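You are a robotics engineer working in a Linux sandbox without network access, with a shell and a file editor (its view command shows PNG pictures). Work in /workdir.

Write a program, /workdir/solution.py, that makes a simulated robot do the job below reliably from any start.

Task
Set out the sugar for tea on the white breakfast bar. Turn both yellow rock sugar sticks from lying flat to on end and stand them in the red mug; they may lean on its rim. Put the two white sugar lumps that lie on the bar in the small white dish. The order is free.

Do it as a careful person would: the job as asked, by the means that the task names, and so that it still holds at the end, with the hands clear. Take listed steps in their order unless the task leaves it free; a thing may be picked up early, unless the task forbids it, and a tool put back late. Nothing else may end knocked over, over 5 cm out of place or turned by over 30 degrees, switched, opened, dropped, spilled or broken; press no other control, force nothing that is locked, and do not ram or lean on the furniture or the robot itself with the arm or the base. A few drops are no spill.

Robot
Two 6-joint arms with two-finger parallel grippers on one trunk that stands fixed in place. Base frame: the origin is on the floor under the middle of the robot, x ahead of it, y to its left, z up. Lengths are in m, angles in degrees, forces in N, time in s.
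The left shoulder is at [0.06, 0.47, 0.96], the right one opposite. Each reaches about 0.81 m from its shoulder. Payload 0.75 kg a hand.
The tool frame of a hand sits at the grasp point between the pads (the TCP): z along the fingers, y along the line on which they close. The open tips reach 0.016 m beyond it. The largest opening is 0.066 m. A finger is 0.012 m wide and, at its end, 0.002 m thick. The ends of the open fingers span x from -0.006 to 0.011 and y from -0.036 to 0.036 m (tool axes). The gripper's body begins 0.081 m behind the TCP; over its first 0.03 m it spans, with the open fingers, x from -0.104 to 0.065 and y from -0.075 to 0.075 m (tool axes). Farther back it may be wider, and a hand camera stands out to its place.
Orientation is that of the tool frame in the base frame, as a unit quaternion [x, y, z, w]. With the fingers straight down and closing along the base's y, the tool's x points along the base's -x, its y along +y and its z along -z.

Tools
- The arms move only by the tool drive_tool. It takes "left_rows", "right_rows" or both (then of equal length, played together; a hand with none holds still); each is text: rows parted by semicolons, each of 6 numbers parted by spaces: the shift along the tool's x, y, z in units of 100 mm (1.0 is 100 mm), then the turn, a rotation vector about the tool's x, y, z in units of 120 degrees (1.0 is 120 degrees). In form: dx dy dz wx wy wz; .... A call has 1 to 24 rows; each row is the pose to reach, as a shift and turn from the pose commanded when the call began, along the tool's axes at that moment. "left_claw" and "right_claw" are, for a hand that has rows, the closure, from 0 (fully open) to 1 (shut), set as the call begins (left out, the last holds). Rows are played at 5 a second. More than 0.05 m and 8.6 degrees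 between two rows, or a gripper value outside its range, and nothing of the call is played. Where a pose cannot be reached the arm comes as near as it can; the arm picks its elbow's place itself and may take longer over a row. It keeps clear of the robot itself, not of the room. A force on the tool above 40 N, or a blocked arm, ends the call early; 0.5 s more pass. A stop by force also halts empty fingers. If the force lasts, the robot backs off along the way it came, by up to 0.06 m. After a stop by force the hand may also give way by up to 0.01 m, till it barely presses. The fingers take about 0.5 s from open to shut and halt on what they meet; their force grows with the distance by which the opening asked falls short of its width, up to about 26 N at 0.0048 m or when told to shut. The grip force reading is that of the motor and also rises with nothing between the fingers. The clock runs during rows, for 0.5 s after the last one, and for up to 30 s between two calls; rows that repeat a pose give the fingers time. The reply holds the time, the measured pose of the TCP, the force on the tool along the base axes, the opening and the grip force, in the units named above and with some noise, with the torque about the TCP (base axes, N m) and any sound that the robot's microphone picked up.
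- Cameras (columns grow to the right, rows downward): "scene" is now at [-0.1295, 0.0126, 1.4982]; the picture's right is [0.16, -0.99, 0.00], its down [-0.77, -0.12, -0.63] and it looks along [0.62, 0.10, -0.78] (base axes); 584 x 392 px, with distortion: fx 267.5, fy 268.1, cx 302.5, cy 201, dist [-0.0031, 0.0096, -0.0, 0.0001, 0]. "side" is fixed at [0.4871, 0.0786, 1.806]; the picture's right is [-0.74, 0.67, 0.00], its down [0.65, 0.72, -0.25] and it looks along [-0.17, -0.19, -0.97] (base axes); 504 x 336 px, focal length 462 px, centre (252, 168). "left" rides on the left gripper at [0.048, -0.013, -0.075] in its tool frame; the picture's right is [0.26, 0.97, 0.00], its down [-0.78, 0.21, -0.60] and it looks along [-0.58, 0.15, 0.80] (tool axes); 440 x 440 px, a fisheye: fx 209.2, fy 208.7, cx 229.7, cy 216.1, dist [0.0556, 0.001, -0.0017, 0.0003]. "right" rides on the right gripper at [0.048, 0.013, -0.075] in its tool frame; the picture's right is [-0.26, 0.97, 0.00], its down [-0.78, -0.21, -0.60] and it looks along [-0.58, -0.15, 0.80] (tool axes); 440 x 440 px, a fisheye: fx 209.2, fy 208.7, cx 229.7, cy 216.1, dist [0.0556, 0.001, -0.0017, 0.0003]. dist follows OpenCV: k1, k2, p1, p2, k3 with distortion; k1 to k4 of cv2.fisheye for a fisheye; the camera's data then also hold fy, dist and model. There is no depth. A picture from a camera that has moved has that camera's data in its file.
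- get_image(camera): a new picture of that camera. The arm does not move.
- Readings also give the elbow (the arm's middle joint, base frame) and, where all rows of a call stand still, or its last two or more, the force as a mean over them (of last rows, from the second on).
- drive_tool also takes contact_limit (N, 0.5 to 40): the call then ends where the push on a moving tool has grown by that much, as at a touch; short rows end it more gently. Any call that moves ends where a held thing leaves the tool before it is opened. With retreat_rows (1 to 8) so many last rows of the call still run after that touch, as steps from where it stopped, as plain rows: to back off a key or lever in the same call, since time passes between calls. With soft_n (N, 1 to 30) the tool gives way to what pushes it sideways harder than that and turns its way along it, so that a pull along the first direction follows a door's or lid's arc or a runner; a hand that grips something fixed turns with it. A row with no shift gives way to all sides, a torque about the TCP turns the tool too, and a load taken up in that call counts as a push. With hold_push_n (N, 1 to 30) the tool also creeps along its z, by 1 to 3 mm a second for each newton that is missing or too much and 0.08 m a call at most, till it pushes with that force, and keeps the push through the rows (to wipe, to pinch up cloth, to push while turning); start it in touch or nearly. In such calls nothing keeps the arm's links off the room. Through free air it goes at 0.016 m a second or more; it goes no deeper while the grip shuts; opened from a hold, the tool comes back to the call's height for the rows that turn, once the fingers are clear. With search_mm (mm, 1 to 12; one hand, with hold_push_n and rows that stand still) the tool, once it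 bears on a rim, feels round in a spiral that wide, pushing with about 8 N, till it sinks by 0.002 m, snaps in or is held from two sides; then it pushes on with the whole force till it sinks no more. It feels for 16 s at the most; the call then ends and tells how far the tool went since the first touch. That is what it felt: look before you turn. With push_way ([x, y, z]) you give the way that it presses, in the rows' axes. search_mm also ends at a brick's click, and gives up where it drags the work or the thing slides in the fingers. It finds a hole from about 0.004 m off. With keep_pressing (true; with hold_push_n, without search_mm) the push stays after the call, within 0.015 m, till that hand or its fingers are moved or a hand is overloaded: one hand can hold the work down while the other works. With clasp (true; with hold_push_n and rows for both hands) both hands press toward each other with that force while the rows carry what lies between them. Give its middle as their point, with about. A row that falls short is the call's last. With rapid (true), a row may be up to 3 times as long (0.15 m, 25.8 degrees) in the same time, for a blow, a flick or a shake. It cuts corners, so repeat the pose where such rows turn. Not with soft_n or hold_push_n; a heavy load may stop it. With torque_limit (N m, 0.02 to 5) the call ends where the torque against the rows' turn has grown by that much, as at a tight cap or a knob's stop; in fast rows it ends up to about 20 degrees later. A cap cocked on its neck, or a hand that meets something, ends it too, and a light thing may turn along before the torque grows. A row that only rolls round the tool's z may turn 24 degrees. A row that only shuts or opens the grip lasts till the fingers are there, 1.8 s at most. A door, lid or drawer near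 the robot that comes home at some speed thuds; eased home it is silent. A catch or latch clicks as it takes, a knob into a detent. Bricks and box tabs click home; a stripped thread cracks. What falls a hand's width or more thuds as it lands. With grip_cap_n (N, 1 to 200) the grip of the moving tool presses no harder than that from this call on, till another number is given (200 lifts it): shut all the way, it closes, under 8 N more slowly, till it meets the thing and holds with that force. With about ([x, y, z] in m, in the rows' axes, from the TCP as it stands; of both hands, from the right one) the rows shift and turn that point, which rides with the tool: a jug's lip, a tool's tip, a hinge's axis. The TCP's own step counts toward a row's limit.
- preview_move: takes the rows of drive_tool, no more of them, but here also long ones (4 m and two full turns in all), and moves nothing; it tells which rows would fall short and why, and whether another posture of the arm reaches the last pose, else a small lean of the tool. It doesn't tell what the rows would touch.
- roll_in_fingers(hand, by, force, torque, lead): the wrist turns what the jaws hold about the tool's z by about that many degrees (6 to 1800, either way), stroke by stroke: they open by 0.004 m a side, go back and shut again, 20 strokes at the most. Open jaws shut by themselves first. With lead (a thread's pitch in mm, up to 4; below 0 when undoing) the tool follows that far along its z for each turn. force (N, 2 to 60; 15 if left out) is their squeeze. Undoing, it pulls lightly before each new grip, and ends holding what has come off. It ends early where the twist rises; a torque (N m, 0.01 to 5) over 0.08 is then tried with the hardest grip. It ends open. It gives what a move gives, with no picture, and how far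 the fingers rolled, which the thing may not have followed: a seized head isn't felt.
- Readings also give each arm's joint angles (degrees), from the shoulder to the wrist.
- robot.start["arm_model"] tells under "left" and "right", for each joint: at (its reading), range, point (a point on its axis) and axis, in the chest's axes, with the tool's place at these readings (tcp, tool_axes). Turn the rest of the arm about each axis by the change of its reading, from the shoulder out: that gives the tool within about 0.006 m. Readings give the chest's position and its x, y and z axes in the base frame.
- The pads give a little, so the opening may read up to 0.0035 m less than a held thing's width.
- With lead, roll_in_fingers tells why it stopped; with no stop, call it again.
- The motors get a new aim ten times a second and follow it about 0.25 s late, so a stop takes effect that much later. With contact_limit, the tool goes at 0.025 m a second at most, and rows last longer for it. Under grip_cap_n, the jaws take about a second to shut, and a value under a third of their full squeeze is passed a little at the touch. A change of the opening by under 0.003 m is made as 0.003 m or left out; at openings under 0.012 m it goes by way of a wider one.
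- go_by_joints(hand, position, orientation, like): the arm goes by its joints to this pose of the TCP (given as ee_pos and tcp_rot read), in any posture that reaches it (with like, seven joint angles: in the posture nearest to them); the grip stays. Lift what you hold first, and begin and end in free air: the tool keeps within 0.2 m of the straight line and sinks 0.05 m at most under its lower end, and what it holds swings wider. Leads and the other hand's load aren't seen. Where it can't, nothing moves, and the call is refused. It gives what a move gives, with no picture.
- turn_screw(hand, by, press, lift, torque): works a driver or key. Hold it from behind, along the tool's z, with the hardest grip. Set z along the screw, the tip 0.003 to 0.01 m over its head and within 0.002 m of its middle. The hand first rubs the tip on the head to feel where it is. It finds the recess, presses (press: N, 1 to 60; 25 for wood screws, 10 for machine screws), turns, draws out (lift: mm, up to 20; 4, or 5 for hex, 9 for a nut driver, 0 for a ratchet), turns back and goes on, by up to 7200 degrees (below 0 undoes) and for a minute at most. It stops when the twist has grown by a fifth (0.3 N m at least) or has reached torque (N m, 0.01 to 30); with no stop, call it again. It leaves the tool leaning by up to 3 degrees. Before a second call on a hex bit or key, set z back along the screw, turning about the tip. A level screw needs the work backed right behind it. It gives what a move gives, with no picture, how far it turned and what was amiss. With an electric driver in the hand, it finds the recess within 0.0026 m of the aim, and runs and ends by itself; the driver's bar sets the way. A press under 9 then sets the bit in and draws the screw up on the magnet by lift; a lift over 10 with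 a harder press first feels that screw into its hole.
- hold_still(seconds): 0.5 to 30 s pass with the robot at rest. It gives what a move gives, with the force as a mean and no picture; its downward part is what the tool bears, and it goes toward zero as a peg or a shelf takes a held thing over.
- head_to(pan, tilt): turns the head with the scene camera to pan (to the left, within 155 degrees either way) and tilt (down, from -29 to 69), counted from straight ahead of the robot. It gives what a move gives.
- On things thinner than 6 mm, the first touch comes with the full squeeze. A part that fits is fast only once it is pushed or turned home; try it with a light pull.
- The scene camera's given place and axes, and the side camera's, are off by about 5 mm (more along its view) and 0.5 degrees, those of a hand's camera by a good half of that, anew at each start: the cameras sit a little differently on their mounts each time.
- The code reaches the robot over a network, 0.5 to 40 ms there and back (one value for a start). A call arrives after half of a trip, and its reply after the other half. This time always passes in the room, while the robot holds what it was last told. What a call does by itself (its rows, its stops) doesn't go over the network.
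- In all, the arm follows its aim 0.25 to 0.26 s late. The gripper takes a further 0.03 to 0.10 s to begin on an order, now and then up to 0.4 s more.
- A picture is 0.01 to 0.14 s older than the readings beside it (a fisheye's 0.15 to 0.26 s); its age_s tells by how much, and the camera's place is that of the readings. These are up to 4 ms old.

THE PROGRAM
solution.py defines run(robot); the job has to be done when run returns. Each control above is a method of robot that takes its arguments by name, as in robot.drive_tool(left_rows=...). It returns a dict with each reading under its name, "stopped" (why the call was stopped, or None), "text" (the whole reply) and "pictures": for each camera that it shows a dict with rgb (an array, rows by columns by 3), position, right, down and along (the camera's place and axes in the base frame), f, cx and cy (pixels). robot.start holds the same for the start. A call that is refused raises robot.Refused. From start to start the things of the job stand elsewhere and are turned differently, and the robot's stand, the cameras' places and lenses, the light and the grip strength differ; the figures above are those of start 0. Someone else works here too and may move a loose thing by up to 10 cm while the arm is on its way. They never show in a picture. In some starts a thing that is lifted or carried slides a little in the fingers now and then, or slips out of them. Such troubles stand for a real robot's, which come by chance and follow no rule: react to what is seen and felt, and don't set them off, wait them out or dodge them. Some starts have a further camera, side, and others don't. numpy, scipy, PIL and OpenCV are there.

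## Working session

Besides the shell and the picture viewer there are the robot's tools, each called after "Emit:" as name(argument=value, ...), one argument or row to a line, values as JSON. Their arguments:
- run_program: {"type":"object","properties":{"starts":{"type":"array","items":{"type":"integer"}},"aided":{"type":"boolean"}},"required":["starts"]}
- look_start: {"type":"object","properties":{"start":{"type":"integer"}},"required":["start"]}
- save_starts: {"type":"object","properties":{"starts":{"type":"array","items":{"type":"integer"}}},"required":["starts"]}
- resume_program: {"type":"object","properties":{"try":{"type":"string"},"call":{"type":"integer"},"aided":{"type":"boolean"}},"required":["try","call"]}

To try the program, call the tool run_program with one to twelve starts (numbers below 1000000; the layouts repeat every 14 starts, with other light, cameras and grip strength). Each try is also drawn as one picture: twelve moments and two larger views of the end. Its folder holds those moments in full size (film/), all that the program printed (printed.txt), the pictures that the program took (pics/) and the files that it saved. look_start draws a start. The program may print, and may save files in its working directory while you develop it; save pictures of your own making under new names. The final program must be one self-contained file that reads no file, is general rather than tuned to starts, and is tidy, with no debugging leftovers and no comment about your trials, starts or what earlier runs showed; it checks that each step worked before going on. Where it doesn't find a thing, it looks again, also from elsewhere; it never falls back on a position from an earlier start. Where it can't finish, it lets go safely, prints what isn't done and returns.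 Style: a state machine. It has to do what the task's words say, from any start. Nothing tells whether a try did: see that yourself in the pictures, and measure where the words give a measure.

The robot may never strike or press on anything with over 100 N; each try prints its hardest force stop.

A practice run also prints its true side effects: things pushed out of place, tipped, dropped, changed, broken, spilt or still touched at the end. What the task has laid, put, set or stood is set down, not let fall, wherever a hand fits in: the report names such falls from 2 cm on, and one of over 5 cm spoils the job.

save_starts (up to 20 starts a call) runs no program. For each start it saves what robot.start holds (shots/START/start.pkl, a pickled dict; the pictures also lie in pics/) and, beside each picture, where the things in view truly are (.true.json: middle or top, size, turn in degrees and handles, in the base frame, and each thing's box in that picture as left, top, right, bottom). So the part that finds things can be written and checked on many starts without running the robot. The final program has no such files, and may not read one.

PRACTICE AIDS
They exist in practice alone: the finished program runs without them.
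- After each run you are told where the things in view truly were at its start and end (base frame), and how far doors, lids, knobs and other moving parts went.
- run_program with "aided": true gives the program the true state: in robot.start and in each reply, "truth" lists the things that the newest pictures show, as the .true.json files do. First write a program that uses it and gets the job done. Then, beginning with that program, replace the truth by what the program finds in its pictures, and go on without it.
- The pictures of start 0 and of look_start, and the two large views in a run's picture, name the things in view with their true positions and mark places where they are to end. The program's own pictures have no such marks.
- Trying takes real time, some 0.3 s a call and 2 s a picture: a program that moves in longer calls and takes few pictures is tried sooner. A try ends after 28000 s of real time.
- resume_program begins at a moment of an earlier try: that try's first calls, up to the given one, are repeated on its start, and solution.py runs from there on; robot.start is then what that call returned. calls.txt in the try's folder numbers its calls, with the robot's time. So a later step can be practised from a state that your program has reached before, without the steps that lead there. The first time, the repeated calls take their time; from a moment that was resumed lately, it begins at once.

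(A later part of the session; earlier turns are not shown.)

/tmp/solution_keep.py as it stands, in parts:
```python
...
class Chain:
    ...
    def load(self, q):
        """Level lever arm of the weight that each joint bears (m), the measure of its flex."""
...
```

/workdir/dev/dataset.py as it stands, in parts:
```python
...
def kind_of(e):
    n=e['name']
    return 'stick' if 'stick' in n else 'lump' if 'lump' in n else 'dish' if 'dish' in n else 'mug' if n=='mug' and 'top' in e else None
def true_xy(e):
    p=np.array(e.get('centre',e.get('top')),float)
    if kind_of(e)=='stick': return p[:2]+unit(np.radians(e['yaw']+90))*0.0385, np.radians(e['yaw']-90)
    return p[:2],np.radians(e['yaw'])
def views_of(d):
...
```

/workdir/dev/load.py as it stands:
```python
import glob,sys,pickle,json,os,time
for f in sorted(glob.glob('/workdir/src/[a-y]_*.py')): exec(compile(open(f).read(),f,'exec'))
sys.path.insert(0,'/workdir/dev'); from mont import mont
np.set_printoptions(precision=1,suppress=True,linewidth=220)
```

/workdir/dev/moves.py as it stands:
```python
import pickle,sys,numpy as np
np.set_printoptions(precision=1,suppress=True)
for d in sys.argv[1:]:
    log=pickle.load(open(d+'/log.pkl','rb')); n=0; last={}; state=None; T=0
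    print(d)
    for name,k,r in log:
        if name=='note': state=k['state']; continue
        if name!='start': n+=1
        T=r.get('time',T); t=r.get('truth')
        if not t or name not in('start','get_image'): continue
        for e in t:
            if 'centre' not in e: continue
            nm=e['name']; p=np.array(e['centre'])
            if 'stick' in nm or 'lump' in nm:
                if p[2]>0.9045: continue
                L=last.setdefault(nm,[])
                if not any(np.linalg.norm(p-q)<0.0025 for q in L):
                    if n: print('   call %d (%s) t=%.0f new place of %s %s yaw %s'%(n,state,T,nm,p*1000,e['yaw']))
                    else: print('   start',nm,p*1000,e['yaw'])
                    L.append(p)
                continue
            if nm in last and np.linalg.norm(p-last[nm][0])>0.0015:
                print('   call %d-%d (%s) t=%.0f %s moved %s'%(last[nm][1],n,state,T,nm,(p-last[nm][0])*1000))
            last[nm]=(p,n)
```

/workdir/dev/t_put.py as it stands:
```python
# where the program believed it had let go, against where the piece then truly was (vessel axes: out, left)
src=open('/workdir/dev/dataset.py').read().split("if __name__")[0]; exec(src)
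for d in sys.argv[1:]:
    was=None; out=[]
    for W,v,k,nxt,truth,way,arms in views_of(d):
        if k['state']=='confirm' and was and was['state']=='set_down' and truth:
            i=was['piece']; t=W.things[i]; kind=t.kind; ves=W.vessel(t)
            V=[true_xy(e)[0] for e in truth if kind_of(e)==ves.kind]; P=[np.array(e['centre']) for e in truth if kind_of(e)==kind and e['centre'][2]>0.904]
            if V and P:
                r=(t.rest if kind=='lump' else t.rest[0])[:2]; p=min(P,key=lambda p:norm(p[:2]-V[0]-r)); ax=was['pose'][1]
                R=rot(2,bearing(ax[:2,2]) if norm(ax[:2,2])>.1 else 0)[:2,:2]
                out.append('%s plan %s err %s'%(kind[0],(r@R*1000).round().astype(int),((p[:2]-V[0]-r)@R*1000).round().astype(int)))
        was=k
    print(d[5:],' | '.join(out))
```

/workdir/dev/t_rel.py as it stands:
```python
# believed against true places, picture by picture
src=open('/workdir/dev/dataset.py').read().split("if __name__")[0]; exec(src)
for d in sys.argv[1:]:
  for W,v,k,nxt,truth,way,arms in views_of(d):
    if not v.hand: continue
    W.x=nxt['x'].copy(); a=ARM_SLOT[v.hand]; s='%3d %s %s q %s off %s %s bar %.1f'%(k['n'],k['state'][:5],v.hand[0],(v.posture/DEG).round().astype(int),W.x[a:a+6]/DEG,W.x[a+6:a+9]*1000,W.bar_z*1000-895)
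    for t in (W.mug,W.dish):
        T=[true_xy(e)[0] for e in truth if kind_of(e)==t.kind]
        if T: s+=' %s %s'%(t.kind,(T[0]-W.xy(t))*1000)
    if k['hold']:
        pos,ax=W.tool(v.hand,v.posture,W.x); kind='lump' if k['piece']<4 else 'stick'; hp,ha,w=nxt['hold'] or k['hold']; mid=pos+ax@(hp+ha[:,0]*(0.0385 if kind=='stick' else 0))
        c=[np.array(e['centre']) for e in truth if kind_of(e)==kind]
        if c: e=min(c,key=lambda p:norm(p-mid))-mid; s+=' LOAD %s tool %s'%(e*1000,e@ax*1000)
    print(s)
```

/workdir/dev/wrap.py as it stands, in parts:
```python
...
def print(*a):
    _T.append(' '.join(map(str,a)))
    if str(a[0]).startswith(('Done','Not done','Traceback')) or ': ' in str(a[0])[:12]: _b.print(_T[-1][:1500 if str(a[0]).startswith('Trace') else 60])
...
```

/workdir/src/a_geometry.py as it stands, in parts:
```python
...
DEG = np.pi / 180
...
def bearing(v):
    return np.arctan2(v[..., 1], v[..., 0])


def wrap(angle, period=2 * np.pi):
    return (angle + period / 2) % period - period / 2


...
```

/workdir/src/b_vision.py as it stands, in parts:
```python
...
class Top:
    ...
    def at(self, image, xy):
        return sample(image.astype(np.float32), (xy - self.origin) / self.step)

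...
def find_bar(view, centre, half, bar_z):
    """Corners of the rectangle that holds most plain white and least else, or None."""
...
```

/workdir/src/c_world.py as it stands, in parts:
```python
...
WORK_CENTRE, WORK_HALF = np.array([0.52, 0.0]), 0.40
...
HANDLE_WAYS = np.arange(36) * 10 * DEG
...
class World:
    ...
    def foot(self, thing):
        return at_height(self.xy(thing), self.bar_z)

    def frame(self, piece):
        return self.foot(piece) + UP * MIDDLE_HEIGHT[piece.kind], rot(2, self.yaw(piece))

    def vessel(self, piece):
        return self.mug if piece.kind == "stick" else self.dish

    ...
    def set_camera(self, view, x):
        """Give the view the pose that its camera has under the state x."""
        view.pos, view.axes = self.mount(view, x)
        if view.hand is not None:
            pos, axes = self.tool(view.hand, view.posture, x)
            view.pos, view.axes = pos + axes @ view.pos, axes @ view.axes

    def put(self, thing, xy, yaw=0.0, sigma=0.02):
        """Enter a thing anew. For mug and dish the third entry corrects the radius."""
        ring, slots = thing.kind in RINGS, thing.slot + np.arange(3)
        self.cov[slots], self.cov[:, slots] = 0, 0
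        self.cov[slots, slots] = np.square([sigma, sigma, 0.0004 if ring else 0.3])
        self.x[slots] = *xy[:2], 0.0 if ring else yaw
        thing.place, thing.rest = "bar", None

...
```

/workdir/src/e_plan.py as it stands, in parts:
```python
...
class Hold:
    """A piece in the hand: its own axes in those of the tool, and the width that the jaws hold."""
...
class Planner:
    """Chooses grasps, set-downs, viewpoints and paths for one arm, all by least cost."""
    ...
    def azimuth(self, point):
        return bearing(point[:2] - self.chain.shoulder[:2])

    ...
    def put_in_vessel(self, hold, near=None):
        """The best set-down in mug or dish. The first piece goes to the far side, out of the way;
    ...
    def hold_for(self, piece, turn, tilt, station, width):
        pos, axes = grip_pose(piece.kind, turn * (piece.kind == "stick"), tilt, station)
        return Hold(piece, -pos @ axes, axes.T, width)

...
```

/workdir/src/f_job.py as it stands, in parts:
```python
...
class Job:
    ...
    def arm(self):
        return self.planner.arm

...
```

Emit:
run_program(
  starts=[300,301,302,303,304,305,306,307,308,309,310,311],
  aided=true,
)

```text
start 300: the program ran to its end; ended at 328 s after 179 calls; force stops 0; side effects: none; picture: runs/020_start300/film.png
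truly, at the start (base frame, m): rock sugar stick middle [0.354, -0.272, 0.903], turned 65.0 degrees; mug top [0.523, -0.334, 0.901], turned 141.0 degrees; rock sugar stick middle [0.472, -0.102, 0.903], turned 64.0 degrees; sugar lump middle [0.378, -0.175, 0.902], turned 141.0 degrees; ground walnut dish middle [0.47, -0.004, 0.911], turned -90.0 degrees; sugar lump middle [0.387, -0.008, 0.902], turned -1.0 degrees; mug middle [0.508, -0.322, 0.938], turned 141.0 degrees
truly, at the end (base frame, m): rock sugar stick middle [0.535, -0.342, 0.97], turned 176.0 degrees; mug top [0.523, -0.334, 0.901], turned 141.0 degrees; rock sugar stick middle [0.513, -0.325, 0.97], turned 56.0 degrees; sugar lump middle [0.464, -0.01, 0.906], turned 138.0 degrees; ground walnut dish middle [0.47, -0.004, 0.911], turned -90.0 degrees; sugar lump middle [0.479, 0.006, 0.906], turned 48.0 degrees; mug middle [0.508, -0.322, 0.938], turned 141.0 degrees
Done: both sticks stand in the mug and both lumps lie in the

start 301: the program ran to its end; ended at 354 s after 182 calls; force stops 0; side effects: none; picture: runs/020_start301/film.png
truly, at the start (base frame, m): rock sugar stick middle [0.449, -0.174, 0.903], turned -96.0 degrees; mug top [0.51, -0.26, 0.901], turned -94.0 degrees; rock sugar stick middle [0.543, -0.107, 0.903], turned 105.0 degrees; sugar lump middle [0.415, 0.11, 0.902], turned -163.0 degrees; ground walnut dish middle [0.529, 0.016, 0.911], turned 62.0 degrees; sugar lump middle [0.465, 0.114, 0.902], turned -115.0 degrees; mug middle [0.509, -0.279, 0.938], turned -94.0 degrees
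truly, at the end (base frame, m): rock sugar stick middle [0.521, -0.262, 0.97], turned 84.0 degrees; mug top [0.507, -0.26, 0.901], turned -94.0 degrees; rock sugar stick middle [0.487, -0.255, 0.97], turned 73.0 degrees; sugar lump middle [0.54, 0.003, 0.906], turned -134.0 degrees; ground walnut dish middle [0.529, 0.016, 0.911], turned 62.0 degrees; sugar lump middle [0.521, 0.021, 0.906], turned -135.0 degrees; mug middle [0.506, -0.278, 0.938], turned -94.0 degrees
Done: both sticks stand in the mug and both lumps lie in the

start 302: the program ran to its end; ended at 296 s after 154 calls; force stops 0; side effects: none; picture: runs/020_start302/film.png
truly, at the start (base frame, m): rock sugar stick middle [0.416, -0.25, 0.903], turned 107.0 degrees; mug top [0.481, -0.346, 0.901], turned -153.0 degrees; rock sugar stick middle [0.389, -0.176, 0.903], turned -90.0 degrees; sugar lump middle [0.272, -0.072, 0.902], turned -61.0 degrees; ground walnut dish middle [0.499, -0.025, 0.911], turned -110.0 degrees; sugar lump middle [0.356, -0.138, 0.902], turned 39.0 degrees; mug middle [0.464, -0.354, 0.938], turned -153.0 degrees
truly, at the end (base frame, m): rock sugar stick middle [0.466, -0.34, 0.97], turned 137.0 degrees; mug top [0.481, -0.346, 0.901], turned -153.0 degrees; rock sugar stick middle [0.492, -0.352, 0.97], turned 137.0 degrees; sugar lump middle [0.493, -0.031, 0.906], turned -44.0 degrees; ground walnut dish middle [0.499, -0.025, 0.911], turned -110.0 degrees; sugar lump middle [0.51, -0.013, 0.906], turned 46.0 degrees; mug middle [0.464, -0.354, 0.938], turned -153.0 degrees
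inspect: the stick is not where it was
Done: both sticks stand in the mug and both lumps lie in the

start 303: the program ran to its end; ended at 328 s after 172 calls; force stops 0; side effects: none; picture: runs/020_start303/film.png
truly, at the start (base frame, m): rock sugar stick middle [0.512, -0.275, 0.903], turned -95.0 degrees; mug top [0.709, -0.117, 0.901], turned 59.0 degrees; rock sugar stick middle [0.458, -0.18, 0.903], turned 85.0 degrees; sugar lump middle [0.38, 0.028, 0.902], turned 40.0 degrees; ground walnut dish middle [0.55, 0.101, 0.911], turned -110.0 degrees; sugar lump middle [0.463, 0.185, 0.902], turned -142.0 degrees
truly, at the end (base frame, m): rock sugar stick middle [0.704, -0.11, 0.97], turned 117.0 degrees; mug top [0.709, -0.117, 0.901], turned 59.0 degrees; rock sugar stick middle [0.72, -0.122, 0.97], turned 133.0 degrees; sugar lump middle [0.56, 0.091, 0.906], turned 73.0 degrees; ground walnut dish middle [0.55, 0.101, 0.911], turned -110.0 degrees; sugar lump middle [0.543, 0.107, 0.906], turned -134.0 degrees
grasp: stopped in row 6 (right hand): the held thing left th
Done: both sticks stand in the mug and both lumps lie in the

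start 304: the program ran to its end; ended at 378 s after 188 calls; force stops 0; side effects: none; picture: runs/020_start304/film.png
truly, at the start (base frame, m): rock sugar stick middle [0.439, -0.16, 0.903], turned -90.0 degrees; mug top [0.517, -0.256, 0.901], turned 145.0 degrees; rock sugar stick middle [0.455, -0.107, 0.903], turned 69.0 degrees; sugar lump middle [0.511, -0.048, 0.902], turned 71.0 degrees; ground walnut dish middle [0.615, -0.063, 0.911], turned 89.0 degrees; sugar lump middle [0.477, 0.134, 0.902], turned 8.0 degrees; mug middle [0.502, -0.245, 0.938], turned 145.0 degrees
truly, at the end (base frame, m): rock sugar stick middle [0.528, -0.267, 0.97], turned 82.0 degrees; mug top [0.517, -0.256, 0.901], turned 145.0 degrees; rock sugar stick middle [0.507, -0.252, 0.97], turned 65.0 degrees; sugar lump middle [0.627, -0.055, 0.906], turned 35.0 degrees; ground walnut dish middle [0.615, -0.063, 0.911], turned 89.0 degrees; sugar lump middle [0.607, -0.071, 0.906], turned 47.0 degrees; mug middle [0.502, -0.245, 0.938], turned 145.0 degrees
Done: both sticks stand in the mug and both lumps lie in the

start 305: the program ran to its end; ended at 289 s after 158 calls; force stops 0; side effects: none; picture: runs/020_start305/film.png
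truly, at the start (base frame, m): rock sugar stick middle [0.396, -0.281, 0.903], turned 168.0 degrees; mug top [0.563, -0.344, 0.901], turned -2.0 degrees; rock sugar stick middle [0.424, -0.139, 0.903], turned -117.0 degrees; sugar lump middle [0.459, -0.016, 0.902], turned 130.0 degrees; ground walnut dish middle [0.415, 0.104, 0.911], turned 117.0 degrees; sugar lump middle [0.388, -0.013, 0.902], turned -109.0 degrees; mug middle [0.582, -0.345, 0.938], turned -2.0 degrees
truly, at the end (base frame, m): rock sugar stick middle [0.572, -0.344, 0.97], turned 76.0 degrees; mug top [0.562, -0.345, 0.901], turned -1.0 degrees; rock sugar stick middle [0.548, -0.355, 0.97], turned 73.0 degrees; sugar lump middle [0.401, 0.116, 0.906], turned 134.0 degrees; ground walnut dish middle [0.415, 0.104, 0.911], turned 117.0 degrees; sugar lump middle [0.424, 0.095, 0.906], turned -136.0 degrees; mug middle [0.58, -0.345, 0.938], turned -1.0 degrees
Done: both sticks stand in the mug and both lumps lie in the

start 306: the program ran to its end; ended at 319 s after 159 calls; force stops 0; side effects: none; picture: runs/020_start306/film.png
truly, at the start (base frame, m): rock sugar stick middle [0.444, -0.046, 0.903], turned -95.0 degrees; mug top [0.638, -0.012, 0.901], turned -60.0 degrees; rock sugar stick middle [0.41, 0.068, 0.903], turned -54.0 degrees; sugar lump middle [0.5, 0.15, 0.902], turned -64.0 degrees; ground walnut dish middle [0.587, 0.127, 0.911], turned -93.0 degrees; sugar lump middle [0.382, 0.175, 0.902], turned -106.0 degrees; mug middle [0.647, -0.028, 0.938], turned -60.0 degrees
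truly, at the end (base frame, m): rock sugar stick middle [0.64, 0.001, 0.97], turned 128.0 degrees; mug top [0.638, -0.012, 0.901], turned -60.0 degrees; rock sugar stick middle [0.641, -0.031, 0.97], turned 143.0 degrees; sugar lump middle [0.577, 0.134, 0.906], turned -32.0 degrees; ground walnut dish middle [0.587, 0.127, 0.911], turned -93.0 degrees; sugar lump middle [0.602, 0.118, 0.906], turned -122.0 degrees
Done: both sticks stand in the mug and both lumps lie in the

start 307: the program ran to its end; ended at 4923 s after 1080 calls; force stops 0; side effects: none; picture: runs/020_start307/film.png
truly, at the start (base frame, m): rock sugar stick middle [0.416, -0.23, 0.903], turned -158.0 degrees; mug top [0.538, -0.287, 0.901], turned 5.0 degrees; rock sugar stick middle [0.438, -0.11, 0.903], turned 84.0 degrees; sugar lump middle [0.392, 0.104, 0.902], turned -128.0 degrees; ground walnut dish middle [0.486, 0.098, 0.911], turned -57.0 degrees; sugar lump middle [0.45, -0.007, 0.902], turned -59.0 degrees; mug middle [0.557, -0.285, 0.938], turned 5.0 degrees
truly, at the end (base frame, m): rock sugar stick middle [0.436, -0.202, 0.903], turned -174.0 degrees; mug top [0.538, -0.287, 0.901], turned 5.0 degrees; rock sugar stick middle [0.543, -0.281, 0.97], turned 39.0 degrees; sugar lump middle [0.498, 0.088, 0.906], turned -129.0 degrees; ground walnut dish middle [0.487, 0.099, 0.911], turned -57.0 degrees; sugar lump middle [0.475, 0.108, 0.906], turned -41.0 degrees; mug middle [0.557, -0.285, 0.938], turned 5.0 degrees
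Not done: a stick was not seen in the mug.

start 308: the program ran to its end; ended at 314 s after 164 calls; force stops 0; side effects: none; picture: runs/020_start308/film.png
truly, at the start (base frame, m): rock sugar stick middle [0.384, -0.16, 0.903], turned -90.0 degrees; mug top [0.488, -0.239, 0.901], turned -29.0 degrees; rock sugar stick middle [0.436, -0.116, 0.903], turned 89.0 degrees; sugar lump middle [0.405, -0.078, 0.902], turned 27.0 degrees; ground walnut dish middle [0.491, 0.091, 0.911], turned 144.0 degrees; sugar lump middle [0.395, 0.023, 0.902], turned 10.0 degrees; mug middle [0.504, -0.248, 0.938], turned -29.0 degrees
truly, at the end (base frame, m): rock sugar stick middle [0.488, -0.258, 0.97], turned 153.0 degrees; mug top [0.488, -0.239, 0.901], turned -29.0 degrees; rock sugar stick middle [0.491, -0.226, 0.97], turned 69.0 degrees; sugar lump middle [0.48, 0.1, 0.906], turned 45.0 degrees; ground walnut dish middle [0.491, 0.091, 0.911], turned 144.0 degrees; sugar lump middle [0.503, 0.081, 0.906], turned 49.0 degrees; mug middle [0.504, -0.248, 0.938], turned -29.0 degrees
Done: both sticks stand in the mug and both lumps lie in the

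start 309: the program ran to its end; ended at 425 s after 201 calls; force stops 0; side effects: none; picture: runs/020_start309/film.png
truly, at the start (base frame, m): rock sugar stick middle [0.497, -0.132, 0.903], turned -88.0 degrees; mug top [0.675, -0.133, 0.901], turned -105.0 degrees; rock sugar stick middle [0.504, -0.022, 0.903], turned 94.0 degrees; sugar lump middle [0.453, 0.141, 0.902], turned 79.0 degrees; ground walnut dish middle [0.697, 0.087, 0.911], turned -6.0 degrees; sugar lump middle [0.475, 0.06, 0.902], turned 172.0 degrees; mug middle [0.67, -0.151, 0.938], turned -105.0 degrees
truly, at the end (base frame, m): rock sugar stick middle [0.679, -0.124, 0.97], turned 115.0 degrees; mug top [0.675, -0.135, 0.901], turned -108.0 degrees; rock sugar stick middle [0.671, -0.151, 0.97], turned 150.0 degrees; sugar lump middle [0.711, 0.074, 0.906], turned 55.0 degrees; ground walnut dish middle [0.697, 0.087, 0.911], turned -6.0 degrees; sugar lump middle [0.688, 0.092, 0.909], turned 61.0 degrees
Done: both sticks stand in the mug and both lumps lie in the

start 310: the program ran to its end; ended at 356 s after 165 calls; force stops 0; side effects: none; picture: runs/020_start310/film.png
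truly, at the start (base frame, m): rock sugar stick middle [0.484, -0.156, 0.903], turned 171.0 degrees; mug top [0.622, -0.146, 0.901], turned -100.0 degrees; rock sugar stick middle [0.38, -0.104, 0.903], turned -106.0 degrees; sugar lump middle [0.528, -0.14, 0.902], turned -124.0 degrees; ground walnut dish middle [0.583, 0.048, 0.911], turned -134.0 degrees; sugar lump middle [0.39, 0.115, 0.902], turned 122.0 degrees; mug middle [0.619, -0.164, 0.938], turned -100.0 degrees
truly, at the end (base frame, m): rock sugar stick middle [0.613, -0.135, 0.97], turned 69.0 degrees; mug top [0.622, -0.146, 0.901], turned -101.0 degrees; rock sugar stick middle [0.63, -0.147, 0.97], turned 105.0 degrees; sugar lump middle [0.589, 0.063, 0.906], turned -132.0 degrees; ground walnut dish middle [0.583, 0.048, 0.911], turned -134.0 degrees; sugar lump middle [0.595, 0.039, 0.906], turned 139.0 degrees
Done: both sticks stand in the mug and both lumps lie in the

start 311: the program ran to its end; ended at 433 s after 215 calls; force stops 0; side effects: none; picture: runs/020_start311/film.png
truly, at the start (base frame, m): rock sugar stick middle [0.483, -0.229, 0.903], turned 159.0 degrees; mug top [0.594, -0.219, 0.901], turned 78.0 degrees; rock sugar stick middle [0.39, -0.193, 0.903], turned 8.0 degrees; sugar lump middle [0.439, 0.073, 0.902], turned -174.0 degrees; ground walnut dish middle [0.573, 0.048, 0.911], turned 101.0 degrees; sugar lump middle [0.46, 0.005, 0.902], turned -82.0 degrees; mug middle [0.598, -0.201, 0.938], turned 78.0 degrees
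truly, at the end (base frame, m): rock sugar stick middle [0.577, -0.226, 0.97], turned 63.0 degrees; mug top [0.594, -0.219, 0.901], turned 78.0 degrees; rock sugar stick middle [0.601, -0.216, 0.97], turned 142.0 degrees; sugar lump middle [0.565, 0.053, 0.906], turned -124.0 degrees; ground walnut dish middle [0.573, 0.048, 0.911], turned 101.0 degrees; sugar lump middle [0.585, 0.039, 0.906], turned -40.0 degrees
Done: both sticks stand in the mug and both lumps lie in the
```

```bash
cd /workdir; cut -c1-170 runs/020_start307/trace.txt | head -120; OMP_NUM_THREADS=1 python3 dev/moves.py runs/020_start307 | head -30
```

```text
 6 surv h mdllss 2.7 [('mug', [554, -295]), ('dish', [490, 93]), ('lump', [395, 99]), ('lump', [455, -11]), ('stick', [411, -113]), ('stick', [441, -271])]
 plan 2 ('left', 0.3, True) 0.3s
[6 t=12] inspect left 2
 8 insp l -d-ls- 5.8 
 10 insp l -dll-- 5.1 
 12 gras l -dl--- 0.6 
 16 down c0.3  tilt 0 left [ 0.4  0.5 -0.5] lag [0 1 0] side 1
 21 gras l --H--- 0.0 
 24 carr l -dHl-- 0.4 
 27 set_ l -dHl-- 0.4 
 30 down c0.5  tilt 10 left [-0.3 -0.4  0.5] lag [-1  2  0] side 1
[33 t=63] confirm left 2
 35 conf l -dHls- 0.2 
   holds [[13, -11]]
 plan 3 ('left', 0.6, True) 1.3s
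[37 t=72] inspect left 3
 39 insp l -dHl-- 0.2 
 41 gras l --Hl-- 0.2 
 46 down c0.6  tilt 20 left [ 0.2  0.3 -1. ] lag [ 1 -2 -1] side 1
 51 gras l --HH-- 0.0 
 54 carr l -dHH-- 0.2 
 57 set_ l -dHH-- 0.2 
 62 down c0.3  tilt 10 left [-0.2  0.5 -0.9] lag [1 1 1] side 1
[65 t=120] confirm left 3
 67 conf l -dHHs- 0.5 
   holds [[12, -10], [-11, 9]]
 plan 4 ('right', 3.7, True) 1.7s
[69 t=128] inspect right 4
 71 insp r m-HH-- 7.7 
 73 insp r --HHss 11.6 
 75 gras r --HHs? 3.4 
 79 down c4.2  tilt 0 left [-0.2 -0.4  0.7] lag [0 0 1] side 1
 84 gras r --HHHs 2.0 
 87 carr r m-HHH- 1.9 
   holds []
 90 set_ r --HHH- 0.0 
 98 down c3.3  tilt 90 left [ 0.4 -0.2  0.2] lag [-1 -1  1  1  0 -1 -1  0] side 2
[102 t=189] confirm right 4
 104 conf r m-HHH- 0.6 
   holds [[3, 0, 5, 8]]
 plan 5 ('right', 45.3, False) 131.3s
[106 t=199] inspect right 5
 108 insp r m-HHHs 1.3 
 110 gras r --HHHs 0.4 
 114 down c45.3 RELAY tilt 0 left [0.5 0.6 0.5] lag [0 1 1] side 1
   refit [-0.1  0.  -2.6] 3
 119 gras r --HHHH 0.0 
 122 set_ r --HHHH 0.0 
 126 down c45.2 RELAY tilt 3 left [-0.4  0.6 -0.1] lag [0 1 0 0] side 1
 plan 5 ('right', 45.2, False) 128.5s
[131 t=325] inspect right 5
 133 insp r m-HHHs 0.4 
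 135 gras r --HHHs 0.3 
 139 down c45.2 RELAY tilt 0 left [-0.4  0.4  0.2] lag [0 0 0] side 1
 144 gras r --HHHH 0.0 
 147 set_ r --HHHH 0.0 
 151 down c45.0 RELAY tilt 0 left [ 0.9 -0.1 -0.2] lag [1 0 0 0] side 1
 plan 5 ('right', 45.1, False) 94.8s
[156 t=451] inspect right 5
 158 insp r m-HHHs 0.3 
 160 gras r --HHHs 0.1 
 164 down c45.1 RELAY tilt 0 left [-0.1 -0.3  0.2] lag [1 0 0] side 1
   refit [-0.1  0.  -2.6] 3
 169 gras r --HHHH 0.0 
 172 set_ r --HHHH 0.0 
 176 down c45.0 RELAY tilt 3 left [-0.6  0.6 -0. ] lag [1 1 0 0] side 1
 plan 5 ('right', 45.2, False) 141.3s
[181 t=570] inspect right 5
 183 insp r m-HHHs 0.2 
 185 gras r --HHHs 0.2 
 190 down c45.2 RELAY tilt 0 left [ 0.2 -0.7 -0.6] lag [ 0  1 -1] side 1
 195 gras r --HHHH 0.0 
 198 set_ r --HHHH 0.0 
 202 down c45.0 RELAY tilt 0 left [-0.8 -0.1  0.3] lag [-1  0  0  0] side 1
 plan 5 ('right', 45.2, False) 120.1s
[207 t=693] inspect right 5
 209 insp r m-HHHs 0.1 
 211 gras r --HHHs 0.2 
 215 down c45.2 RELAY tilt 0 left [-0.8  0.6  0.1] lag [0 0 0] side 1
 220 gras r --HHHH 0.0 
 223 set_ r --HHHH 0.0 
 227 down c45.0 RELAY tilt 0 left [ 0.8 -0.2 -0.4] lag [ 0  1 -1  0] side 1
 plan 5 ('right', 45.2, False) 149.9s
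[232 t=820] inspect right 5
 234 insp r m-HHHs 0.3 
 236 gras r --HHHs 0.2 
 240 down c45.2 RELAY tilt 0 left [ 0.2  0.3 -0.6] lag [ 1  0 -1] side 1
   refit [-0.1  0.  -2.6] 3
 245 gras r --HHHH 0.0 
 248 set_ r --HHHH 0.0 
 252 down c45.0 RELAY tilt 3 left [ 0.4 -0.6  0.9] lag [ 1  0 -1  1] side 1
 plan 5 ('right', 45.2, False) 130.9s
[257 t=945] inspect right 5
 259 insp r m-HHHs 0.2 
 261 gras r --HHHs 0.1 
 265 down c45.2 RELAY tilt 0 left [ 0.3 -0.1 -0.2] lag [0 1 0] side 0
 270 gras r --HHHH 0.0 
 273 set_ r --HHHH 0.0 
 277 down c45.0 RELAY tilt 0 left [-0.6  0.7 -0.1] lag [-3  0  0  0] side 1
 plan 5 ('right', 45.2, False) 106.6s
[282 t=1070] inspect right 5
 284 insp r m-HHHs 0.3 
 286 gras r --HHHs 0.1 
 290 down c45.2 RELAY tilt 0 left [0.4 0.1 0. ] lag [1 0 0] side 0
 295 gras r --HHHH 0.0 
 298 set_ r --HHHH 0.0 
 302 down c45.0 RELAY tilt 0 left [ 0.5  0.7 -0.5] lag [-2 -1  0  0] side 1
 plan 5 ('right', 45.2, False) 142.2s
[307 t=1194] inspect right 5
 309 insp r m-HHHs 0.0 
 311 gras r --HHHs 0.1 
 315 down c45.2 RELAY tilt 0 left [ 0.1 -0.3  0. ] lag [0 0 0] side 1
 320 gras r --HHHH 0.0 
 323 set_ r --HHHH 0.0 
 327 down c45.0 RELAY tilt 0 left [-0.4  0.6 -0.5] lag [-2  0  0 -1] side 1
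 plan 5 ('right', 45.2, False) 141.1s
[332 t=1319] inspect right 5
 334 insp r m-HHHs 0.3 
 336 gras r --HHHs 0.1 
 340 down c45.2 RELAY tilt 0 left [-0.1  0.7  0.3] lag [1 0 0] side 2
runs/020_start307
   start rock sugar stick [ 416. -230.  903.] -158.0
   start rock sugar stick [ 438. -110.  903.] 84.0
   start sugar lump [392. 104. 902.] -128.0
   start sugar lump [450.  -7. 902.] -59.0
   call 131 (set_down) t=325 new place of rock sugar stick [ 432. -203.  903.] yaw -168.0
   call 156 (set_down) t=451 new place of rock sugar stick [ 449. -204.  903.] yaw 167.0
   call 232 (set_down) t=820 new place of rock sugar stick [ 435. -203.  903.] yaw -171.0
   call 384 (set_down) t=1571 new place of rock sugar stick [ 448. -201.  903.] yaw 167.0
   call 462 (set_down) t=1950 new place of rock sugar stick [ 453. -202.  903.] yaw 165.0
   call 852 (set_down) t=3814 new place of rock sugar stick [ 436. -200.  903.] yaw -175.0
```

```bash
cd /workdir && cut -c1-170 runs/020_start302/trace.txt | grep -B8 -A8 "not where"; cut -c1-170 runs/020_start303/trace.txt | grep -B5 -A8 "STOPPED"
```

```text
   holds [[-6, -5], [10, 13]]
 plan 4 ('right', 1.6, True) 1.2s
[66 t=119] inspect right 4
 68 insp r m-HHss 2.1 
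 70 gras r --HH?- 0.0 
[70 t=129] inspect right 4
 72 insp r m-HH?s 0.3 
 74 insp r mdHH?s 0.2 
inspect: the stick is not where it was
[74 t=137] recover right 4
 77 surv h mdHHss 0.5 [('stick', [293, -232])]
 plan 5 ('right', 1.6, True) 3.0s
[77 t=143] inspect right 5
 80 insp r -dHH-s 1.2 
 82 gras r --HH-s 0.3 
 87 down c1.6  tilt 30 left [-0.2  0.1 -1.1] lag [ 2  0 -1] side 3
 92 gras r --HH-H 0.0 
 plan 5 ('right', 4.3, True) 4.2s
[110 t=194] inspect right 5
 113 insp r --HHHs 0.7 
 115 gras r --HHHs 1.2 
 119 down c4.3  tilt 30 left [ 0.9 -0.4  0.2] lag [0 0 0] side 2
   !! call 122 drive_tool STOPPED stopped in row 6 (right hand): the held thing left the tool; the commanded pose is now the measured one | 
grasp: stopped in row 6 (right hand): the held thing left the tool; the commanded pose is now the measured one
[123 t=225] recover right 5
 126 surv h mdHHHs 0.2 [('stick', [543, -272])]
 plan 5 ('right', 5.2, True) 5.1s
[126 t=231] inspect right 5
 128 insp r --HHHs 0.3 
 130 gras r --HHH? 0.0 
[130 t=250] inspect right 5
```

```bash
cd /workdir && cat > dev/at.py <<'EOF'
# state(run, n): the world and planners as at the picture with that call number
src=open('/workdir/dev/dataset.py').read().split("if __name__")[0]; exec(src)
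def state(d,n):
    for W,v,k,nxt,truth,way,arms in views_of(d):
        if W.outline is None and v.hand is None: W.outline=find_bar(v,WORK_CENTRE,WORK_HALF+0.1,W.bar_z)
        if k['n']>=n: break
    W.x=nxt['x'].copy(); W.set_camera(v,W.x)
    T=[true_xy(e)[1] for e in truth if kind_of(e)=='mug']
    if T: W.handle_doubt=1.0*(np.abs(wrap(HANDLE_WAYS-T[0]))>15*DEG)
    hold=k['hold'] and Hold(W.things[k['piece']],*(nxt['hold'] or k['hold']))
    return W,{h:Planner(W,a) for h,a in arms.items()},hold,v,k,truth
def show(W,put):
    if not put: return 'none'
    p,a=put.hold.frame((put.pos,put.axes)); foot=W.foot(W.vessel(put.hold.piece)); end=put.pos+put.axes@put.hold.anchor-foot
    return 'cost %.1f spot %s entry %s tilt %.0f heading %.0f lean %.0f'%(put.cost,end[:2]*1000,(end+put.entry)[:2]*1000,np.arccos(-put.axes[2,2])/DEG,bearing(put.axes[:2,2])/DEG,np.arccos(min(abs(a[2,0]),1))/DEG)
EOF
cat > /tmp/q.py <<'EOF'
exec(open('/workdir/dev/at.py').read())
W,P,hold,v,k,truth=state('runs/020_start307',88); p=P['right']
print('hold',hold.pos*1000,hold.axes.round(2).tolist(), 'az',p.azimuth(W.foot(W.mug))/DEG)
t=time.time(); print(show(W,p.put_in_vessel(hold,p.arm.posture)),time.time()-t); print(show(W,p.put_in_vessel(hold)))
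for tilt in (0,-10,-20):
  for st in (0.068,0.08,0.093):
    print(tilt,st,show(W,p.put_in_vessel(p.hold_for(hold.piece,np.array(0.),np.array(tilt*DEG),np.array(st),0.004))))
EOF
OMP_NUM_THREADS=1 python3 /tmp/q.py; OMP_NUM_THREADS=1 python3 dev/pics.py runs/020_start307 87 90 99 104
```

```text
hold [71.5  0.   9.5] [[-1.0, 0.0, -0.0], [0.0, 1.0, 0.0], [0.0, 0.0, -1.0]] az 21.51150949132096
cost 2.2 spot [ 1.9 12.9] entry [-0.  0.] tilt 90 heading -48 lean 0 0.12715864181518555
cost 1.8 spot [10.2 -8.1] entry [0. 0.] tilt 90 heading 72 lean 0
0 0.068 cost 1.8 spot [10.2 -8.1] entry [0. 0.] tilt 90 heading 72 lean 0
0 0.08 cost 1.7 spot [10.2 -8.1] entry [0. 0.] tilt 90 heading 72 lean 0
0 0.093 cost 1.7 spot [10.2 -8.1] entry [0. 0.] tilt 90 heading 72 lean 0
-10 0.068 cost 1.6 spot [12.9 -1.9] entry [-0. -0.] tilt 80 heading 72 lean 0
-10 0.08 cost 1.6 spot [12.9 -1.9] entry [-0. -0.] tilt 80 heading -28 lean 0
-10 0.093 cost 1.6 spot [12.9 -1.9] entry [-0. -0.] tilt 80 heading -28 lean 0
-20 0.068 cost 1.3 spot [12.9 -1.9] entry [-0. -0.] tilt 70 heading 52 lean 0
-20 0.08 cost 1.3 spot [12.9 -1.9] entry [-0. -0.] tilt 70 heading 52 lean 0
-20 0.093 cost 1.3 spot [12.9 -1.9] entry [-0. -0.] tilt 70 heading 52 lean 0
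```

View /tmp/m.png

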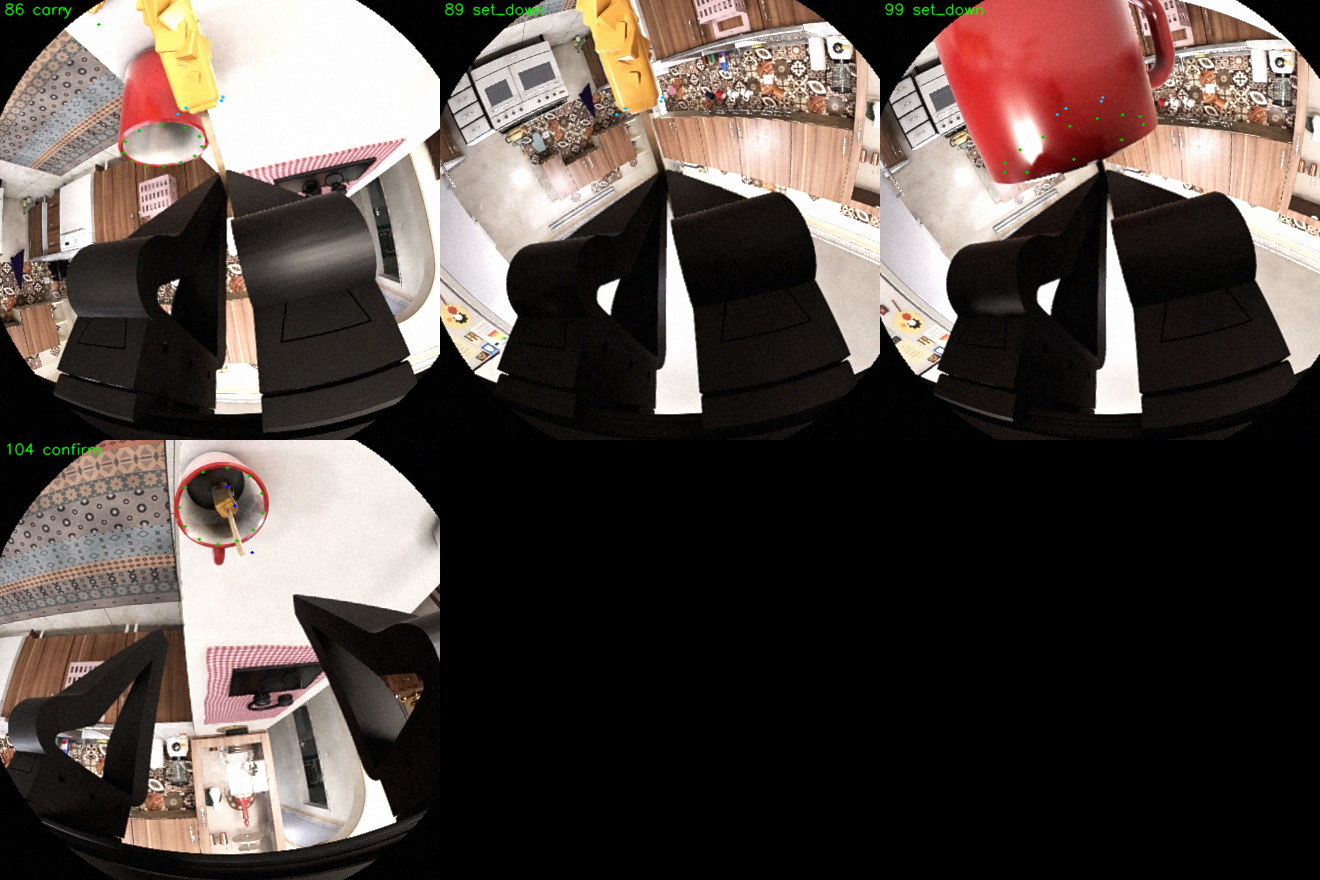

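```bash
cd /workdir && python3 - <<'EOF'
import pickle
log=pickle.load(open('runs/020_start307/log.pkl','rb'))
n=0
for i,e in enumerate(log):
    if e[0]=='note' and e[1]['n']>135: break
pickle.dump(log[:i],open('runs/020_start307/log.pkl','wb'))
EOF
export OMP_NUM_THREADS=1; python3 dev/t_rel.py runs/020_start307 | cut -c1-230 | tail -14; python3 dev/steps.py runs/020_start307 88 103 | cut -c1-200; python3 dev/t_put.py runs/020_start30[0-9] runs/020_start31*; du -sh runs; df -h . | tail -1
```

```text
 83 grasp r q [41 45 41 -2 96 52] off [-0.1  0.2  0.   1.6 -2.3 -4.9] [-4.8 -5.9  0.9] bar -0.3 mug [-2.9  0.7] dish [2.9 1.5] LOAD [-1.7 -0.1  0.2] tool [ 1.6 -0.3 -0.2]
 86 carry r q [ 41   7  95 -42  53  68] off [ 0.1  0.3 -0.2  1.3 -2.1 -4.8] [-5.2 -5.8  3.6] bar -0.6 mug [-2.8  0.7] dish [3.  1.5] LOAD [ 1.1 -2.  -1.7] tool [ 0.3 -1.9  2.1]
 89 set_d r q [ 45  31  76 -90  96 112] off [ 0.4  0.4 -0.2  0.7 -2.2 -4.7] [-5.8 -6.4  3.4] bar -0.7 mug [-3.4 -2.5] dish [3.  1.4] LOAD [-0.6 -7.5  0.6] tool [-0.7 -5.5  5.1]
 99 set_d r q [ 46  40  78 -89  96 124] off [ 0.4  0.4 -0.2  0.7 -2.2 -4.7] [-5.8 -6.4  3.4] bar -0.7 mug [-3.4 -2.5] dish [3.  1.4] LOAD [ 0.4 -8.   1.5] tool [-1.5 -5.   6.3]
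100 set_d r q [ 46  40  78 -89  96 124] off [ 0.4  0.4 -0.2  0.7 -2.2 -4.7] [-5.8 -6.4  3.4] bar -0.7 mug [-3.4 -2.5] dish [3.  1.4] LOAD [ 0.4 -8.   1.5] tool [-1.5 -5.   6.3]
104 confi r q [20 18 62 -1 77  4] off [ 0.4  0.4 -0.2  0.8 -2.3 -4.7] [-5.6 -6.1  3.3] bar -0.7 mug [-3.2  0.7] dish [3.  0.7]
108 inspe r q [ 32  18  76  -2  88 -55] off [ 0.3  0.5 -0.3  1.1 -2.  -5. ] [-4.9 -6.2  4.4] bar -0.8 mug [-3.2  0.2] dish [3.2 1.1]
110 grasp r q [ 36  17  85  -2  80 -71] off [ 0.3  0.5 -0.5  1.1 -1.8 -5.1] [-4.9 -5.9  3.9] bar -0.8 mug [-3.   0.3] dish [3.2 1.2]
115 grasp r q [ 36  20  91  -2  70 -71] off [ 0.3  0.5 -0.5  1.1 -1.8 -5.1] [-4.9 -5.9  3.9] bar -0.8 mug [-3.   0.3] dish [3.2 1.2]
118 grasp r q [ 36  18  87  -2  76 -71] off [ 0.3  0.5 -0.5  1.1 -1.8 -5.1] [-4.9 -5.9  3.9] bar -0.8 mug [-3.   0.3] dish [3.2 1.2] LOAD [-0.6 -1.2  1.6] tool [ 0.9  1.  -1.6]
121 set_d r q [ 36  23  79   1  78 -59] off [ 0.3  0.5 -0.5  1.1 -1.8 -5.1] [-4.9 -5.9  3.9] bar -0.8 mug [-3.   0.3] dish [3.3 1.2] LOAD [ 0.4 -0.8  0.6] tool [ 0.9 -0.2 -0.6]
127 set_d r q [ 36  25  83   1  72 -59] off [ 0.3  0.5 -0.5  1.1 -1.8 -5.1] [-4.8 -6.   3.8] bar -0.8 mug [-3.   0.3] dish [3.3 1.2] LOAD [ 1.1 -1.5  0.9] tool [ 1.6 -0.8 -1. ]
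133 inspe r q [ 31  15  79   5  73 -21] off [ 0.3  0.5 -0.5  1.1 -1.7 -5.2] [-4.6 -6.3  4.3] bar -0.8 mug [-2.8  0.3] dish [3.7 1.4]
135 grasp r q [ 38  23  74  -2  84 -59] off [ 0.3  0.5 -0.5  1.1 -1.7 -5.2] [-4.6 -6.3  4.3] bar -0.8 mug [-2.8  0.3] dish [3.7 1.4]
88 t169.1 tip [ 547.  -290.8 1093.8] row [-27.8 -23.   70.5] F [4.8, 4.6, 0.5] open 1.9 q [ 45.   30.6  76.4 -90.4  95.6 112. ] {}
91 t173.2 tip [ 546.2 -287.2 1083.3] row [ -0.3   1.6 -20.3] F [3.2, 1.0, 3.3] open 1.9 q [ 45.   31.7  77.1 -90.5  95.9 113.7] {}
92 t174.9 tip [ 546.  -287.  1071.7] row [ -1.1   1.2 -11.3] F [-3.6, -4.7, 3.3] open 1.9 q [ 45.   32.8  77.4 -90.   96.2 115. ] {}
93 t176.7 tip [ 547.4 -285.6 1061.2] row [ -0.8   2.3 -11.2] F [0.9, -0.3, 4.5] open 1.9 q [ 44.9  34.   77.5 -89.9  96.3 116.9] {}
94 t178.4 tip [ 546.1 -284.2 1049.5] row [ -1.5   2.1 -11.9] F [2.2, 2.2, 3.9] open 1.9 q [ 45.2  34.9  78.4 -90.   96.4 118.7] {}
95 t180.1 tip [ 546.4 -281.2 1037.1] row [ -0.2   2.3 -11.6] F [-4.8, -6.2, 2.8] open 1.9 q [ 45.4  36.3  78.4 -89.8  96.4 119.8] {}
96 t181.9 tip [ 547.  -279.8 1024.8] row [ -0.5   1.2 -11.8] F [-4.9, -7.6, 2.5] open 1.9 q [ 45.4  37.7  78.5 -89.6  96.5 121.2] {'mug0': 11.3}
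97 t183.6 tip [ 547.1 -277.7 1012.5] row [ -0.6   1.4 -11.2] F [-8.6, -10.1, 2.6] open 1.9 q [ 45.5  39.1  78.4 -89.4  96.6 122.4] {'mug0': 7.1}
98 t185.4 tip [ 548.  -276.8 1002. ] row [ -0.5   1.2 -10.7] F [-6.6, -8.3, 2.9] open 1.9 q [ 45.5  40.3  78.4 -89.3  96.4 123.6] {'mug0': 5.1}
101 t187.4 tip [ 547.4 -275.7 1001.2] row [0. 0. 0.] F [1.5, 1.2, 2.2] open 17.9 q [ 45.7  40.4  78.3 -89.2  96.6 124. ] {'mug0': 6.2}
102 t189.1 tip [ 517.7 -242.3 1004.3] row [-30.   33.9   3.7] F [-10.6, -13.3, 2.6] open 17.9 q [ 50.7  41.1  76.6 -87.1 100.9 123.1] {}
103 t194.6 tip [ 556.5 -292.8 1079. ] row [111.1  38.1 -36.5] F [20.8, 8.9, 9.1] open 65.9 q [19.8 17.8 62.2 -0.7 77.   3.8] {}
020_start300 l plan [12  0] err [1 0] | l plan [-13   0] err [4 0] | s plan [ -8 -10] err [ 1 -2] | s plan [-18   4] err [ 5 -2]
020_start301 l plan [13 -1] err [ 4 -1] | l plan [-12   0] err [ 3 -2] | s plan [13  0] err [ 1 -1] | s plan [-16  -6] err [-5  3]
020_start302 l plan [14  0] err [3 0] | l plan [-13   1] err [4 0] | s plan [  6 -11] err [-3 -1] | s plan [-8 16] err [ 2 -1]
020_start303 l plan [12 -4] err [ 1 -2] | l plan [-14   0] err [4 0] | s plan [  9 -10] err [-5  0] | s plan [-6 11] err [ 5 -2]
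020_start304 l plan [13  0] err [1 0] | s plan [11 -7] err [ 0 -3] | l plan [-13  -1] err [ 2 -1] | s plan [-13   2] err [ 2 -3]
020_start305 l plan [14  0] err [-1  0] | l plan [-13  -1] err [-5 -1] | s plan [13  1] err [-4  2] | s plan [ -7 -15] err [-4  1]
020_start306 l plan [13  0] err [5 0] | l plan [-14   0] err [1 0] | s plan [ 7 10] err [ 2 -1] | s plan [-12 -13] err [-2 -1]
020_start307 l plan [13  0] err [ 4 -1] | l plan [-14   1] err [-1 -1] | s plan [-8 10] err [ 7 -2]
020_start308 l plan [13  0] err [3 0] | l plan [-13   0] err [-1  0] | s plan [ 3 13] err [-5  1] | s plan [-14  -8] err [-2 -2]
020_start309 l plan [13  0] err [ 6 -3] | l plan [1 0] err [-11  -1] | s plan [ 7 12] err [ 1 -4] | s plan [-12  -5] err [-4  1]
020_start310 l plan [12  0] err [3 1] | s plan [12 -4] err [-5  1] | l plan [12  7] err [3 0] | s plan [-9  8] err [-3 -1]
020_start311 l plan [13  0] err [2 1] | l plan [-13  -1] err [ 4 -1] | s plan [13  0] err [-7 -4] | s plan [-11 -13] err [-1  0]
3.3G	runs
/dev/vda        252G  5.3G   76G   7% /
```

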